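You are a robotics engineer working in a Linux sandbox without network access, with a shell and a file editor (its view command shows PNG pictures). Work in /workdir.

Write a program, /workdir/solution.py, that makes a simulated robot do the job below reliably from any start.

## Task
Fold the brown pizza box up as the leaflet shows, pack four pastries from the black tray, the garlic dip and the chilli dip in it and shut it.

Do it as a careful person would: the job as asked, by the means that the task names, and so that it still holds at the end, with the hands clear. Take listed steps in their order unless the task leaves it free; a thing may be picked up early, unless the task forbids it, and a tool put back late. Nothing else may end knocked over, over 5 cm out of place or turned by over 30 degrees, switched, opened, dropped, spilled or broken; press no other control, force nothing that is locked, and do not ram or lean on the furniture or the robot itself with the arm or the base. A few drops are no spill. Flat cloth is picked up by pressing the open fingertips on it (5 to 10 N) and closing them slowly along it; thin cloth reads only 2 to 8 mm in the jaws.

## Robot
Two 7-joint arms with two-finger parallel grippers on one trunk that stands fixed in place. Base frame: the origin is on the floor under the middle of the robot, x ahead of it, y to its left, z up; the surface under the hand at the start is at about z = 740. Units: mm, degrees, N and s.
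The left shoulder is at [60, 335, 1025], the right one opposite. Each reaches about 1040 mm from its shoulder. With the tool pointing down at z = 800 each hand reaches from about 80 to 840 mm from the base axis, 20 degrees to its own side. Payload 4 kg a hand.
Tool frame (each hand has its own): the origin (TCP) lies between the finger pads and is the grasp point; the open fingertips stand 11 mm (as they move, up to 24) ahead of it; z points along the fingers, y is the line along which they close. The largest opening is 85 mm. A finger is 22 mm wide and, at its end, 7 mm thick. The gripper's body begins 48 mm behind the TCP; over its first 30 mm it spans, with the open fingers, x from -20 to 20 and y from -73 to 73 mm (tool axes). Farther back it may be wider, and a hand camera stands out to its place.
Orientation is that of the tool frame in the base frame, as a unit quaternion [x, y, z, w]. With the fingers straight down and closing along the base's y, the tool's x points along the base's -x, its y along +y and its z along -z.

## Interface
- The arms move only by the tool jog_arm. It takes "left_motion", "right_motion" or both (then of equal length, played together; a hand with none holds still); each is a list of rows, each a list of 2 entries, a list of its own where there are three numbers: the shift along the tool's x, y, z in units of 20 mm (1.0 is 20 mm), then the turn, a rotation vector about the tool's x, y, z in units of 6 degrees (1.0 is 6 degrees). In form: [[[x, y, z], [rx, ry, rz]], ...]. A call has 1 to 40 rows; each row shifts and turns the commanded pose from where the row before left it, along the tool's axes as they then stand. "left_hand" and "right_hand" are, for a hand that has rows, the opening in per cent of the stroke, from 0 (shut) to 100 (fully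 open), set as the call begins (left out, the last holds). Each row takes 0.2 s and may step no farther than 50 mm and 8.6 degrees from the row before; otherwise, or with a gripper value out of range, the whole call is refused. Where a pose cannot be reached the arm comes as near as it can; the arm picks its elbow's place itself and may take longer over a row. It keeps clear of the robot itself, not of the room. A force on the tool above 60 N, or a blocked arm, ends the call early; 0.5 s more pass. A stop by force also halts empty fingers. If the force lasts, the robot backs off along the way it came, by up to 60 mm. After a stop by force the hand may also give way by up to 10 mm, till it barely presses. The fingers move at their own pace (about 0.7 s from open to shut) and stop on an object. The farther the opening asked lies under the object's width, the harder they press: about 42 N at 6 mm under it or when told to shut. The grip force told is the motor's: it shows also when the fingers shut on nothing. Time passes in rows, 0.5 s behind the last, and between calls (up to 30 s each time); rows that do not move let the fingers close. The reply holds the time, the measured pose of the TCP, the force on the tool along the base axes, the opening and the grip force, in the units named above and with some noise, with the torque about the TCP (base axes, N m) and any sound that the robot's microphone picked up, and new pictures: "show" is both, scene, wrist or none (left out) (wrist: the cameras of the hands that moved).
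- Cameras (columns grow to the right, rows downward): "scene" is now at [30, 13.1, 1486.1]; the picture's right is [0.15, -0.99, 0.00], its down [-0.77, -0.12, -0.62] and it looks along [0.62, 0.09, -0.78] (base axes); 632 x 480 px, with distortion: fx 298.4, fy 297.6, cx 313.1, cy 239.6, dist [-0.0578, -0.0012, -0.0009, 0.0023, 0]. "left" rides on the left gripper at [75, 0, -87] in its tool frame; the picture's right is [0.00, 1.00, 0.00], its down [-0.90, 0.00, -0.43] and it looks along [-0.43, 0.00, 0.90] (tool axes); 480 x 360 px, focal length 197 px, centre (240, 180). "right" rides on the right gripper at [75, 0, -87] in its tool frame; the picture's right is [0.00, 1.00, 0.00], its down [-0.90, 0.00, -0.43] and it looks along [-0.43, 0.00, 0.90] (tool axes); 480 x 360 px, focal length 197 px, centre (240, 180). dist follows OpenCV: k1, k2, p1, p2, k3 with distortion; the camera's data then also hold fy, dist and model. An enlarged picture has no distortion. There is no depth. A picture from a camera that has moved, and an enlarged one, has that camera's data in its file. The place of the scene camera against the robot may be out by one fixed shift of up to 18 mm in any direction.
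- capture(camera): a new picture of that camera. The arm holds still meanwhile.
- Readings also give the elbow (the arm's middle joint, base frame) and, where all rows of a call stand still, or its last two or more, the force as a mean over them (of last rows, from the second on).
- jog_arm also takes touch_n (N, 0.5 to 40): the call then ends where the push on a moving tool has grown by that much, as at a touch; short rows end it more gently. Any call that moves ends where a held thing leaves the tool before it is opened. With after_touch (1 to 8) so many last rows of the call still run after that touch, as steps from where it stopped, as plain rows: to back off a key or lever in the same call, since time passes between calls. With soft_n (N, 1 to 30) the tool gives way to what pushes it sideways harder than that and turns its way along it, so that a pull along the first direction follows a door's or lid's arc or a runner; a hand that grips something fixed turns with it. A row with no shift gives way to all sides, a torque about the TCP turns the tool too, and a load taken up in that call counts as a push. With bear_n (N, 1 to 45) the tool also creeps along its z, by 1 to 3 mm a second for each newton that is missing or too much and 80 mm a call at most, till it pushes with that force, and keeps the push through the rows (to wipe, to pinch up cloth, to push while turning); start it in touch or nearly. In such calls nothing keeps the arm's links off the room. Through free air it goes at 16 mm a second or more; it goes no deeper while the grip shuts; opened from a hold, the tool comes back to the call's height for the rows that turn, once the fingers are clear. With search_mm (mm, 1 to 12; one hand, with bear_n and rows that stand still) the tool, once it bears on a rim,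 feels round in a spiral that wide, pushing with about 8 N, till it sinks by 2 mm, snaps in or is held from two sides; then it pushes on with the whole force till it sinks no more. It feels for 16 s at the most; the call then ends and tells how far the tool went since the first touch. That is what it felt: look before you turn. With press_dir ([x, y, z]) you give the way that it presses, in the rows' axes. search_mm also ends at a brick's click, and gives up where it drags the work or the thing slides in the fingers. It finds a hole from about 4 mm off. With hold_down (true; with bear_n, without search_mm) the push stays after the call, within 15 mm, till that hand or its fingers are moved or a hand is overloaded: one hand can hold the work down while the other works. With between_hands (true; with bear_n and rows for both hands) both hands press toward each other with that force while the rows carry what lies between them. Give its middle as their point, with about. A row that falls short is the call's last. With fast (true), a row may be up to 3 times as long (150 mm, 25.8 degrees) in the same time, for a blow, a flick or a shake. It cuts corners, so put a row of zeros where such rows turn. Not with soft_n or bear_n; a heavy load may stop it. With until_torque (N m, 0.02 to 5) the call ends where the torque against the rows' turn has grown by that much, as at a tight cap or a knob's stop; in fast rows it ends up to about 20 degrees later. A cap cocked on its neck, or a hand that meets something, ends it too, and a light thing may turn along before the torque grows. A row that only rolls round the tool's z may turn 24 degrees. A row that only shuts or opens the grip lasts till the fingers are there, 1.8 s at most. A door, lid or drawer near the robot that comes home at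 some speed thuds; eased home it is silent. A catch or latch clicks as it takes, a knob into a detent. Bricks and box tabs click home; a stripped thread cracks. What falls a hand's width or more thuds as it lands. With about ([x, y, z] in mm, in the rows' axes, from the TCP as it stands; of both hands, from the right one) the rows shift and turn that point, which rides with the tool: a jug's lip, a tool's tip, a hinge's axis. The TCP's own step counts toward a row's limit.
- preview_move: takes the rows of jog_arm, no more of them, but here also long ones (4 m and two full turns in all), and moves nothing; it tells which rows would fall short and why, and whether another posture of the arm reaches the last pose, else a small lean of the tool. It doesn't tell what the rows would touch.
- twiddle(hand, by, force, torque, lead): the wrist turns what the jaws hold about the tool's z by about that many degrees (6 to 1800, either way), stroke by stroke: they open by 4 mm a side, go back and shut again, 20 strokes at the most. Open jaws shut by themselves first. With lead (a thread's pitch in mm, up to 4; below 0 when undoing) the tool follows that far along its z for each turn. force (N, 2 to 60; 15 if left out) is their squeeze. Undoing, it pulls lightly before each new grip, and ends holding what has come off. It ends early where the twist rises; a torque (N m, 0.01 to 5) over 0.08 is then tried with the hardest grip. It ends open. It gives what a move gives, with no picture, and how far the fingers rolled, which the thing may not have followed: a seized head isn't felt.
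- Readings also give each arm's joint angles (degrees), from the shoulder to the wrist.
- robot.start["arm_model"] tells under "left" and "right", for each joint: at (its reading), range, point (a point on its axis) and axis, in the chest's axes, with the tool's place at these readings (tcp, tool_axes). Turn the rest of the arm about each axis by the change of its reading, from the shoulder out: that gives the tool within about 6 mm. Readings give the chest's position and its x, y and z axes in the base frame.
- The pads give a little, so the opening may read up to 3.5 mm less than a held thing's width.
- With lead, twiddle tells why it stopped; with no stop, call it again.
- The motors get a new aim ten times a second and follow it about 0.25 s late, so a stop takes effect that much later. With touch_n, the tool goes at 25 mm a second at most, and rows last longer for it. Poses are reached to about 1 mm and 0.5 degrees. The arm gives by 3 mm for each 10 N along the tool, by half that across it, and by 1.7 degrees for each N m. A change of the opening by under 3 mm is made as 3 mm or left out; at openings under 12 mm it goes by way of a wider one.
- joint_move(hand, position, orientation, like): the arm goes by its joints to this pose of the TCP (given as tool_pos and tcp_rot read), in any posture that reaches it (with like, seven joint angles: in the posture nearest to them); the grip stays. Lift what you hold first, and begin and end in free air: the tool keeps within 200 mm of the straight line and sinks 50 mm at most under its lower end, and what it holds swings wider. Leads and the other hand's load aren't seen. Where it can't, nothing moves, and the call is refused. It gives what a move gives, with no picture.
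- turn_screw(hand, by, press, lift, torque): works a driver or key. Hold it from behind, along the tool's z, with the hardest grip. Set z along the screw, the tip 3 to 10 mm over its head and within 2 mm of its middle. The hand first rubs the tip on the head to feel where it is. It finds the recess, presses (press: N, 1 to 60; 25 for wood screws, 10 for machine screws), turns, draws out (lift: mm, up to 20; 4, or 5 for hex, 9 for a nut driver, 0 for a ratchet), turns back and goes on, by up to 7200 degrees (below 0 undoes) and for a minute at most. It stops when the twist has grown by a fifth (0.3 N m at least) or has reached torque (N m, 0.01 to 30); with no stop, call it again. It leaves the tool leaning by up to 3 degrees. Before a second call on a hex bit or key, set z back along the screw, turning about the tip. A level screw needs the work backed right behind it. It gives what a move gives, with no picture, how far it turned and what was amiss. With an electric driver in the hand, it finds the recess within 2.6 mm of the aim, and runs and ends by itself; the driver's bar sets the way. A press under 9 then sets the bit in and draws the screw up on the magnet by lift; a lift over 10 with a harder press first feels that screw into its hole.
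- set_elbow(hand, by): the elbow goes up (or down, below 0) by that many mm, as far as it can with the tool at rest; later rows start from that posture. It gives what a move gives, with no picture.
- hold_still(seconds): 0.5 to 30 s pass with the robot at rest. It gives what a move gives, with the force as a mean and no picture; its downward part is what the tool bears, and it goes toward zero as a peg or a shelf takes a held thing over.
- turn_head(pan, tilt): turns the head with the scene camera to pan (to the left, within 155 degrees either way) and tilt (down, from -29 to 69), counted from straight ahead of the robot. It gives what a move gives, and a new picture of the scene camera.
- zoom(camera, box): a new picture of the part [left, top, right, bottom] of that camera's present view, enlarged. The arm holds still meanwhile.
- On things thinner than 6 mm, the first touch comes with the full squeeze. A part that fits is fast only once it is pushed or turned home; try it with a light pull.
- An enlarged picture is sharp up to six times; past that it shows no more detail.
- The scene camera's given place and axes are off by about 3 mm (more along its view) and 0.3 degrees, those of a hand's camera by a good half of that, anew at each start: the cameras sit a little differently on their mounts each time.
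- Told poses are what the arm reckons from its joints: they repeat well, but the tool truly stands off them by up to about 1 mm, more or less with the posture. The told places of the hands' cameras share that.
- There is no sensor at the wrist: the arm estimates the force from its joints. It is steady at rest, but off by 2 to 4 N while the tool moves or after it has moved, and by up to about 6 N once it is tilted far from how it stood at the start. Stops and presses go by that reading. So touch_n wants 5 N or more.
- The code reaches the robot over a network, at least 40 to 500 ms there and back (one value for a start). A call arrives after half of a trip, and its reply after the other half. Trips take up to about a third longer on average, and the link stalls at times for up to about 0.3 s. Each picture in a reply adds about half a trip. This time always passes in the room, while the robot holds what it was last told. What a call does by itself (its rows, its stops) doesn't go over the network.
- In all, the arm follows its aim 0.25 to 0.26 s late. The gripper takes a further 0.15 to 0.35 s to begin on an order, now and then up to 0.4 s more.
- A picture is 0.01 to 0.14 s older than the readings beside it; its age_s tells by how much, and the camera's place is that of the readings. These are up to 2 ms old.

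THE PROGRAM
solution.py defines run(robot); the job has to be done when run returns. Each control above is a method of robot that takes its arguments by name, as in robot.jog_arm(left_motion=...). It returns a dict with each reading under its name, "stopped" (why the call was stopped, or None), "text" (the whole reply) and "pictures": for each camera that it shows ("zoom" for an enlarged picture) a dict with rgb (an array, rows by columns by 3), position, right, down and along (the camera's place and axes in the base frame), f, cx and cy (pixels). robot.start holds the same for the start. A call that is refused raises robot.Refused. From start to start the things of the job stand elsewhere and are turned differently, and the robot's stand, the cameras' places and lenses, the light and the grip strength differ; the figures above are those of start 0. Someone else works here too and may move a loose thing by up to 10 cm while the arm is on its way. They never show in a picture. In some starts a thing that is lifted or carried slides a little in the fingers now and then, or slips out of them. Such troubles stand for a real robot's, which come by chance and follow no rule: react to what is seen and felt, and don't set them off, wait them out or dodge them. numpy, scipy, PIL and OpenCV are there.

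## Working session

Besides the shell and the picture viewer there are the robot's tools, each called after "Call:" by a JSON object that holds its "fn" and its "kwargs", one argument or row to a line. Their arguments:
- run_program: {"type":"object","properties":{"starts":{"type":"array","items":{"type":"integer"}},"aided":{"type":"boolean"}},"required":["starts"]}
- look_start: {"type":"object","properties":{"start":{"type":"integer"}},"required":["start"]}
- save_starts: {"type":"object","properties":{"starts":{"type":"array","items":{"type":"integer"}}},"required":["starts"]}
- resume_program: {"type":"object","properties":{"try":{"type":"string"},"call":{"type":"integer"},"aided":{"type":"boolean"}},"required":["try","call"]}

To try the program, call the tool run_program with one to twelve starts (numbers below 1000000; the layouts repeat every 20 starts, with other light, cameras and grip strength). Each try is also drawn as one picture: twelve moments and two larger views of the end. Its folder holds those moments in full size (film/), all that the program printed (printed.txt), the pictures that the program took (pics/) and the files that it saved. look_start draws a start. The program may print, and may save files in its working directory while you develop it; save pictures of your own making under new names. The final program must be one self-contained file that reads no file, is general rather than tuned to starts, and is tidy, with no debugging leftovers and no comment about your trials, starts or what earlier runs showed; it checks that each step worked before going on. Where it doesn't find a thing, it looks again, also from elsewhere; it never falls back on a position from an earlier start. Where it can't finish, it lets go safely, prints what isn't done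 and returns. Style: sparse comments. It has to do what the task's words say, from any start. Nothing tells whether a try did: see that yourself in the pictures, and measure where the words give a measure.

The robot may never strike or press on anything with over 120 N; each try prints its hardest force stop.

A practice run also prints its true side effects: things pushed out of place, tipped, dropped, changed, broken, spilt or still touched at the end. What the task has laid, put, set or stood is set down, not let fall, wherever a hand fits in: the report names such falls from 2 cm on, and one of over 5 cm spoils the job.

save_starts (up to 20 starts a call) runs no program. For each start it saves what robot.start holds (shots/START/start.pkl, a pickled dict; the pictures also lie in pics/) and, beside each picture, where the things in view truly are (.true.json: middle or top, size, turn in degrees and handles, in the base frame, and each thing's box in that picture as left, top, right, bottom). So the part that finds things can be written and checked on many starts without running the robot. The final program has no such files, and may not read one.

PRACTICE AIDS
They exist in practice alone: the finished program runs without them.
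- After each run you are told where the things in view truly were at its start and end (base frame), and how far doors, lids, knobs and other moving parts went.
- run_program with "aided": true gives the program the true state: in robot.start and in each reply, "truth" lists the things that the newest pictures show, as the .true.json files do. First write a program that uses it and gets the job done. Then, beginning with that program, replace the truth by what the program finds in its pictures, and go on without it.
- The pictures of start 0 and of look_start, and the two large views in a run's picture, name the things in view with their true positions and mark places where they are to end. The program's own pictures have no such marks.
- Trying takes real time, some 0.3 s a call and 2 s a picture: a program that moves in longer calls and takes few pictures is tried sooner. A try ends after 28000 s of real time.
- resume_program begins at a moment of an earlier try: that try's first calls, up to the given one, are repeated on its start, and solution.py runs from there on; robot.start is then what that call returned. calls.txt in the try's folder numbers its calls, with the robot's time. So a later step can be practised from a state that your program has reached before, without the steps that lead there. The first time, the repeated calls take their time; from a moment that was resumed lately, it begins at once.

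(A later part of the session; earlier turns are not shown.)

```bash
cd /workdir && ls && wc -l src/* dev/* && cat mk.sh
```

```text
__pycache__
callat.py
dev
mk.sh
mont.py
pics
runs
shots
show_true.py
solution.py
src
start0
   166 src/a_geom.py
   217 src/b_vision.py
   153 src/c_robot.py
   662 src/d_job.py
    41 dev/aid.py
    32 dev/arm.py
   122 dev/core.py
    76 dev/dry.py
    24 dev/e1.py
    17 dev/kin.py
    76 dev/lib0.py
    18 dev/m.py
    20 dev/rect.py
   209 dev/stages.py
    59 dev/wrap.py
  1892 total
#!/bin/bash
# mk.sh final | mk.sh dev TRIES UNTIL [state.pkl]
cd /workdir; cat src/a_geom.py src/b_vision.py src/c_robot.py src/d_job.py > solution.py
if [ "$1" != final ]; then cat dev/wrap.py >> solution.py; echo "TRIES, UNTIL, RESUME = ${2:-3}, ${3:-99}, '$4'" >> solution.py; fi
python3 -m py_compile solution.py
```

```bash
cd /workdir && cat src/a_geom.py src/b_vision.py
```

```text
"""Folds the pizza box, packs four pastries and two dips in it and shuts it."""
import contextlib
import itertools

import cv2
import numpy as np
from scipy.spatial.transform import Rotation

X, Y, Z = np.eye(3)
TABLE = 740.
CARD = 2.6
HANDS = ('left', 'right')
SIDE = {'left': 1, 'right': -1}


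class Trouble(Exception):
    """A step did not work."""


def V(*values):
    return np.array(values, float)


def norm(v):
    return np.linalg.norm(v, axis=-1)


def unit(v):
    return v / (norm(v)[..., None] + 1e-12)


def sin(degrees):
    return np.sin(np.radians(degrees))


def cos(degrees):
    return np.cos(np.radians(degrees))


def heading(v):
    return np.degrees(np.arctan2(v[1], v[0]))


def wrap(degrees, period=360):
    return (degrees + period / 2) % period - period / 2


def rot(axis, degrees):
    return Rotation.from_rotvec(unit(axis) * np.radians(degrees)).as_matrix()


def span(half, step):
    return np.arange(-int(half / step), int(half / step) + 1) * step


# A tool pose is [x, y, z, azimuth of the hand's camera, lean of the wrist to +x, to +y].

def orient(azimuth, lean_x=0., lean_y=0.):
    return rot(V(-lean_y, lean_x, 0), np.hypot(lean_x, lean_y)) @ rot(Z, azimuth) @ np.diag([1., -1., -1.])


def tips(width):
    """How far the fingertips stand ahead of the TCP at this opening."""
    return np.sqrt(57.15 ** 2 - (width / 2 - 5) ** 2) - 32.6


def pose(point, azimuth, lean=(0, 0), at=(0, 0, tips(0))):
    """The pose that puts the tool's point `at` on `point`."""
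    return np.r_[V(*point) - orient(azimuth, *lean) @ V(*at), azimuth, lean]


def shift(tool, offset):
    return tool + np.r_[offset, 0, 0, 0]


class Frame:
    """The box's floor: x to the far side, y to the front wall, which is on the left if front is 1."""

    def __init__(self, x, y, yaw, front):
        self.centre, self.yaw, self.front = V(x, y, TABLE), yaw, front
        self.axes = rot(Z, yaw) @ np.diag([1., front, 1.])

    def vec(self, x, y, z=0):
        return self.axes @ V(x, y, z)

    def point(self, x, y, z=0):
        return self.centre + self.vec(x, y, z)

    def place(self, points):
        return self.centre + points @ self.axes.T

    def local(self, points):
        return (points - self.centre) @ self.axes

    def pose(self, point, azimuth, lean=(0, 0), at=(0, 0, tips(0))):
        return pose(self.point(*point), self.yaw + self.front * azimuth, self.vec(*lean)[:2],
                    (at[0], self.front * at[1], at[2]))

    def moved(self, x, y, yaw=0):
        return Frame(self.centre[0] + x, self.centre[1] + y, self.yaw + yaw, self.front)

    def facing(self, front):
        return Frame(*self.centre[:2], self.yaw, front)


def blank():
    """Panel -> (parent, direction away from its crease, flat outline that begins with the crease)."""
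    def across(half0, y0, half1, y1):
        return [(half0, y0), (-half0, y0), (-half1, y1), (half1, y1)]
    panels = {'floor': (None, (0, 1), across(101.5, -81.5, 101.5, 81.5)),
              'front': ('floor', (0, 1), across(103, 81.5, 103, 133)),
              'rim': ('front', (0, 1), across(99, 133, 99, 140)),
              'inner': ('rim', (0, 1), across(99, 140, 95.7, 188.4)),
              'back': ('floor', (0, -1), across(103, -81.5, 103, -132.5)),
              'lid': ('back', (0, -1), across(96.5, -132.5, 96.5, -285.5)),
              'flap': ('lid', (0, -1), across(92, -285.5, 80.5, -328.5))}
    side = V((101.5, -78.3), (101.5, 78.3), (153, 78.3), (153, -78.3))
    ear = V((105.5, 78.3), (151.3, 78.3), (151.3, 117.6), (141, 138.2), (105.5, 138.2))
    wing = V((96.5, -279), (96.5, -139), (110, -143.2), (121.7, -153), (131.6, -168), (140.7, -185), (140.7, -262.4))
    for where, sx in (('far', 1), ('near', -1)):
        panels[f'{where} side'] = ('floor', (sx, 0), side * (sx, 1))
        panels[f'{where} wing'] = ('lid', (sx, 0), wing * (sx, 1))
        for end, sy in (('front', 1), ('back', -1)):
            panels[f'{where} {end} ear'] = (f'{where} side', (0, sy), ear * (sx, sy))
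    return {name: (parent, V(*out, 0), np.c_[V(*outline), np.full(len(outline), CARD / 2)])
            for name, (parent, out, outline) in panels.items()}


PANELS = blank()


def folded(angles):
    """Panel -> (rotation, offset) that take it from the flat blank to these crease angles."""
    placed = {}
    for name, (parent, out, outline) in PANELS.items():
        R, t = placed[parent] if parent else (np.eye(3), np.zeros(3))
        turn = rot(np.cross(out, Z), angles.get(name, 0))
        placed[name] = R @ turn, t + R @ (outline[0] - turn @ outline[0])
    return placed


def dotted(a, b, step=10):
    count = max(1, round(norm(b - a) / step))
    return a + (b - a) * ((np.arange(count) + .5) / count)[:, None]


def outward(outline):
    """The outward normals of a flat convex outline's edges."""
    normals = unit(np.cross(np.roll(outline, -1, 0) - outline, Z))
    return normals * np.sign(((outline - outline.mean(0)) * normals).sum(1))[:, None]


def cut_edges(name):
    """Points on a panel's cut edges and the outward normals there."""
    outline = PANELS[name][2]
    creases = [(out, own[0]) for child, (parent, out, own) in PANELS.items() if parent and name in (child, parent)]
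    edges = [(a, b, n) for a, b, n in zip(outline, np.roll(outline, -1, 0), outward(outline))
             if all(abs((a - at) @ out) + abs((b - at) @ out) > 1 for out, at in creases)]
    if name == 'floor':
        edges = [(V(37.5 * sx, y, CARD / 2), V(74.6 * sx, y, CARD / 2), n)
                 for sx in (1, -1) for y, n in ((73.6, Y), (77.6, -Y))]
    rows = V(*[(p, n) for a, b, n in edges for p in dotted(a, b)]).reshape(-1, 2, 3)
    return rows[:, 0], rows[:, 1]


EDGES = {name: cut_edges(name) for name in PANELS}


class View:
    """A picture without distortion, and maps of its sharp edges in twelve directions."""

    def __init__(self, picture, fix=None):
        self.rgb, self.f, self.middle = picture['rgb'], picture['f'], V(picture['cx'], picture['cy'])
        self.eye, self.axes = V(*picture['position']), V(picture['right'], picture['down'], picture['along'])
        self.maps = {}
        if fix is not None:
            self.correct(fix)

    def correct(self, fix):
        self.eye, self.axes = fix[0] @ self.eye + fix[1], self.axes @ fix[0].T

    def project(self, points):
        seen = (points - self.eye) @ self.axes.T
        return self.middle + self.f * seen[..., :2] / seen[..., 2:]

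    def plan(self, xs, ys, z=TABLE):
        """The picture laid on a level plane (rows along x, columns along y), and where it is valid."""
        grid = np.stack(np.broadcast_arrays(xs[:, None], ys, z), -1)
        uv = self.project(grid).astype(np.float32)
        valid = ((uv >= 0) & (uv <= V(*self.rgb.shape[1::-1]) - 1)).all(-1)
        return cv2.remap(self.rgb, uv[..., 0], uv[..., 1], cv2.INTER_LINEAR).astype(np.float32), valid

    def edges(self, slack):
        if 0 not in self.maps:
            light, maps = np.log(self.rgb.astype(np.float32) + 25), []
            v, u = np.mgrid[-7:8, -7:8]
            for angle in range(0, 180, 15):
                along, across = u * cos(angle) + v * sin(angle), v * cos(angle) - u * sin(angle)
                kernel = across * np.exp(-(across / .8) ** 2 / 2 - (along / 3) ** 2 / 2)
                slope = cv2.filter2D(light, -1, (kernel / (kernel * across).sum()).astype(np.float32))
                slope = np.sqrt(cv2.transform(slope * slope, np.ones((1, 3))))
                usual = cv2.GaussianBlur(slope, (0, 0), 3.5)
                maps.append((slope - usual) / (usual + .008))
            self.maps[0] = np.pad(maps, ((0, 0), (1, 1), (1, 1)))
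        if slack not in self.maps:
            wide = [cv2.dilate(m, np.ones((2 * slack + 1,) * 2)) for m in self.maps[0]]
            self.maps[slack] = np.array([m - cv2.GaussianBlur(m, (0, 0), 3 + 3 * slack) for m in wide])
        return self.maps[slack]

    def response(self, points, tangents, offsets=np.zeros((1, 3)), slack=0):
        """How strongly an edge shows at each point, for each offset of the points."""
        maps = self.edges(slack)
        run = self.project(points + tangents) - self.project(points)
        way = np.round(heading(run.T) / 15).astype(int) % 12
        uv = np.clip(self.project(points + offsets[:, None]) + 1, 0, V(*maps.shape[:0:-1]) - 1.001)
        if slack:
            u, v = np.moveaxis((uv + .5).astype(int), -1, 0)
            return maps[way, v, u]
        (u, v), (a, b) = np.moveaxis(uv.astype(int), -1, 0), np.moveaxis(uv % 1, -1, 0)
        return ((maps[way, v, u] * (1 - a) + maps[way, v, u + 1] * a) * (1 - b)
                + (maps[way, v + 1, u] * (1 - a) + maps[way, v + 1, u + 1] * a) * b)


def lines(angles, eye, names):
    """Points and tangents, in the box's frame, of the edges of these panels that the eye can see."""
    placed, points, tangents = folded(angles), [], []
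    for name in names:
        R, t = placed[name]
        parent, _, outline = PANELS[name]
        at, out, up = EDGES[name][0] @ R.T + t, EDGES[name][1] @ R.T, R[:, 2]
        sight = eye - R @ outline[0] - t
        skin = np.sign(sight @ up) * up * CARD / 2
        cut_shows = (unit(eye - at) * out).sum(1) > .15
        points += [at + skin, at[cut_shows] - skin]
        tangents += [np.cross(out, up), np.cross(out, up)[cut_shows]]
        if abs(angles.get(name, 0)) > 35:
            at, below = dotted(*outline[:2]) @ R.T + t, placed[parent][0][:, 2]
            inside = min(sight @ up, sight @ below) > 0
            points.append(at + unit(up + below) * CARD / 2 * (1.4 if inside else -1))
            tangents.append(np.tile(unit(at[1] - at[0]), (len(at), 1)))
    points, tangents = np.vstack(points), np.vstack(tangents)
    rays, visible = unit(eye - points), np.ones(len(points), bool)
    for name, (R, t) in placed.items():
        outline, p, ray = PANELS[name][2], (points - t) @ R, rays @ R
        way = (CARD / 2 - p[:, 2]) / (ray[:, 2] + 1e-9)
        inside = (((p + way[:, None] * ray)[:, None] - outline) * outward(outline)).sum(2).max(1) < 0
        visible &= ~(inside & (way > 0) & (abs(p[:, 2] - CARD / 2) > 1.2 * CARD / 2))
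    return points[visible], tangents[visible]


def search(view, box, angles, names, reach, turns, step):
    """The frame, on a grid round this one, that fits the picture best."""
    points, tangents = lines(angles, box.local(view.eye), names)
    offsets = V(*itertools.product(span(reach, step), span(reach, step), [0]))
    slack = int(np.ceil(.5 * step * view.f / norm(view.eye - box.centre)))
    best = (-np.inf, box)
    for turn in turns:
        turned = box.moved(0, 0, turn)
        scores = view.response(turned.place(points), tangents @ turned.axes.T, offsets, slack).mean(1)
        if scores.max() > best[0]:
            best = scores.max(), turned.moved(*offsets[scores.argmax(), :2])
    return best[1]


def refine(view, box, angles, names, depth=False):
    """The nearest best frame and its score; with depth it may also leave the table along the line of sight."""
    points, tangents = lines(angles, box.local(view.eye), names)
    sight, lift = unit(view.eye - box.centre), np.zeros(3)
    for step in (1.5, 1.5, 1, 1, .5, .5, .25, .25):
        offsets = V(*[V(x, y, 0) + 4 * z * sight
                      for x, y, z in itertools.product((0, -1, 1), (0, -1, 1), (0, -1, 1) if depth else [0])]) * step
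        turned = [box.moved(0, 0, turn * step * .3) for turn in (0, -1, 1)]
        scores = V(*[view.response(f.place(points), tangents @ f.axes.T, offsets + lift).mean(1) for f in turned])
        i, j = np.unravel_index(scores.argmax(), scores.shape)
        box, lift = turned[i].moved(*offsets[j, :2]), lift + offsets[j, 2] * Z
    return box, scores.max(), lift[2]


def fit(view, box, angles, names, reach, turn, depth=False):
    """Looks for the box within this reach and turn of a frame."""
    if reach > 30:
        box, reach, turn = search(view, box, angles, names, reach, span(turn, 2.5), 5), 8, 3
    return refine(view, search(view, box, angles, names, reach, span(turn, .75), 2), angles, names, depth)


def family(name):
    return [name] + [n for child, panel in PANELS.items() if panel[0] == name for n in family(child)]


def match(view, box, angles, names):
    points, tangents = lines(angles, box.local(view.eye), names)
    return view.response(box.place(points), tangents @ box.axes.T).sum() / (len(points) + 8)


def gauge(view, box, angles, ranges, names):
    """The angles with the creases in `ranges` set to what fits the edges of these panels best."""
    trials = [{**angles, **dict(zip(ranges, values))} for values in itertools.product(*ranges.values())]
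    return max(trials, key=lambda trial: match(view, box, trial, names))


def table_edge(view):
    """The x of the table's near edge."""
    xs = np.arange(165., 520)
    picture, valid = view.plan(xs, span(550, 5))
    light = np.log(picture[..., 0] + 10)
    rise = np.mean(np.clip(light[4:] - light[:-4], -.3, .3) * (valid[4:] & valid[:-4]), 1)
    first = rise.argmax()
    if rise[first] < .04:
        raise Trouble("the table's edge was not found")
    return xs[2 + first + np.flatnonzero(rise[first:first + 20] > .4 * rise[first])[-1] - 2]


class Room:
    """How far each place on the table is from the things that stand on it."""
    STEP = 2.5

    def __init__(self, view, edge):
        xs, ys = np.arange(edge + 8, edge + 600, self.STEP), span(650, self.STEP)
        picture, valid = view.plan(xs, ys, TABLE + 6)
        warmth = cv2.blur(picture[..., 0] - picture[..., 2], (2, 2))
        plain = np.uint8(valid & (warmth < .35 * np.median(warmth[valid])))
        plain, taken = cv2.morphologyEx(plain, cv2.MORPH_OPEN, np.ones((3, 3))), np.zeros_like(plain)
        for outline in cv2.findContours(plain, cv2.RETR_EXTERNAL, cv2.CHAIN_APPROX_SIMPLE)[0]:
            if cv2.contourArea(outline) * self.STEP ** 2 > 4000:
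                cv2.fillConvexPoly(taken, cv2.convexHull(outline), 1)
        taken = np.pad(taken, ((80, 0), (0, 0)))
        outside, inside = (cv2.distanceTransform(mask, cv2.DIST_L2, 5) for mask in (1 - taken, taken))
        self.corner, self.free = V(xs[0] - 80 * self.STEP, ys[0]), (outside - inside) * self.STEP

    def clearance(self, points):
        cells = np.clip((points[..., :2] - self.corner) / self.STEP + .5, 0, V(*self.free.shape) - 1).astype(int)
        return self.free[cells[..., 0], cells[..., 1]].min(-1)


def peaks(score, least, apart):
    found, score = [], score.copy()
    while score.max() > least and len(found) < 8:
        i, j = np.unravel_index(score.argmax(), score.shape)
        found.append((i, j))
        cv2.circle(score, (int(j), int(i)), apart, -1, -1)
    return found


def find_pastries(view, xs, ys):
    """(x, y, heading of the long axis) of each pastry, known by its three slanted stripes."""
    step = xs[1] - xs[0]
    picture, valid = view.plan(xs, ys, TABLE + 25)
    light = np.log(picture[..., 0] + 20)
    golden = (picture[..., 0] - picture[..., 2]) / (picture.sum(2) + 30)
    x, y = np.meshgrid(span(32, step), span(32, step), indexing='ij')
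    turns, scores = np.arange(0, 180, 7.5), []
    for turn in turns:
        along, across = x * cos(turn) + y * sin(turn), y * cos(turn) - x * sin(turn)
        slant = along + .45 * across
        top = np.float32((abs(slant) < 25) & (abs(along) < 27) & (abs(across) < 12.5))
        top /= top.sum()
        stripes = np.exp(-(wrap(slant, 16.8) / 2.2) ** 2 / 2)
        stripes = (top * stripes).sum() - stripes
        stripes = np.float32(top * stripes / np.sqrt((top * stripes ** 2).sum()))
        spread = cv2.filter2D(light ** 2, -1, top) - cv2.filter2D(light, -1, top) ** 2
        scores.append(cv2.filter2D(light, -1, stripes) / np.sqrt(abs(spread) + .006))
    scores, found = np.array(scores), []
    for i, j in peaks(scores.max(0) * valid * (cv2.GaussianBlur(golden, (0, 0), 6 / step) > .1), .5, int(30 / step)):
        k = scores[:, i, j].argmax()
        before, best, after = scores[[k - 1, k, (k + 1) % len(turns)], i, j]
        found.append(V(xs[i], ys[j], turns[k] + 3.75 * (after - before) / (2 * best - before - after + 1e-6)))
    return found


def find_dips(view, xs, ys, channel):
    """(x, y, 0) of each round lid of this pure colour."""
    step = xs[1] - xs[0]
    picture, valid = view.plan(xs, ys, TABLE + 28)
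    ratio = picture[..., channel] / (np.delete(picture, channel, 2).max(2) + 12)
    lid = np.float32(valid & (ratio > (1.9, 1.25)[channel]))
    radius = np.hypot(*np.meshgrid(span(30, step), span(30, step)))
    disc = np.float32(np.clip((22.5 - radius) / 2, -1, 1) * (radius < 29))
    score = cv2.filter2D(lid, -1, disc / disc[disc > 0].sum())
    return [V(xs[i], ys[j], 0) for i, j in peaks(score, .45, int(35 / step))]


def find(kind, view, xs, ys):
    return find_pastries(view, xs, ys) if kind == 'pastry' else find_dips(view, xs, ys, int(kind == 'garlic dip'))
```

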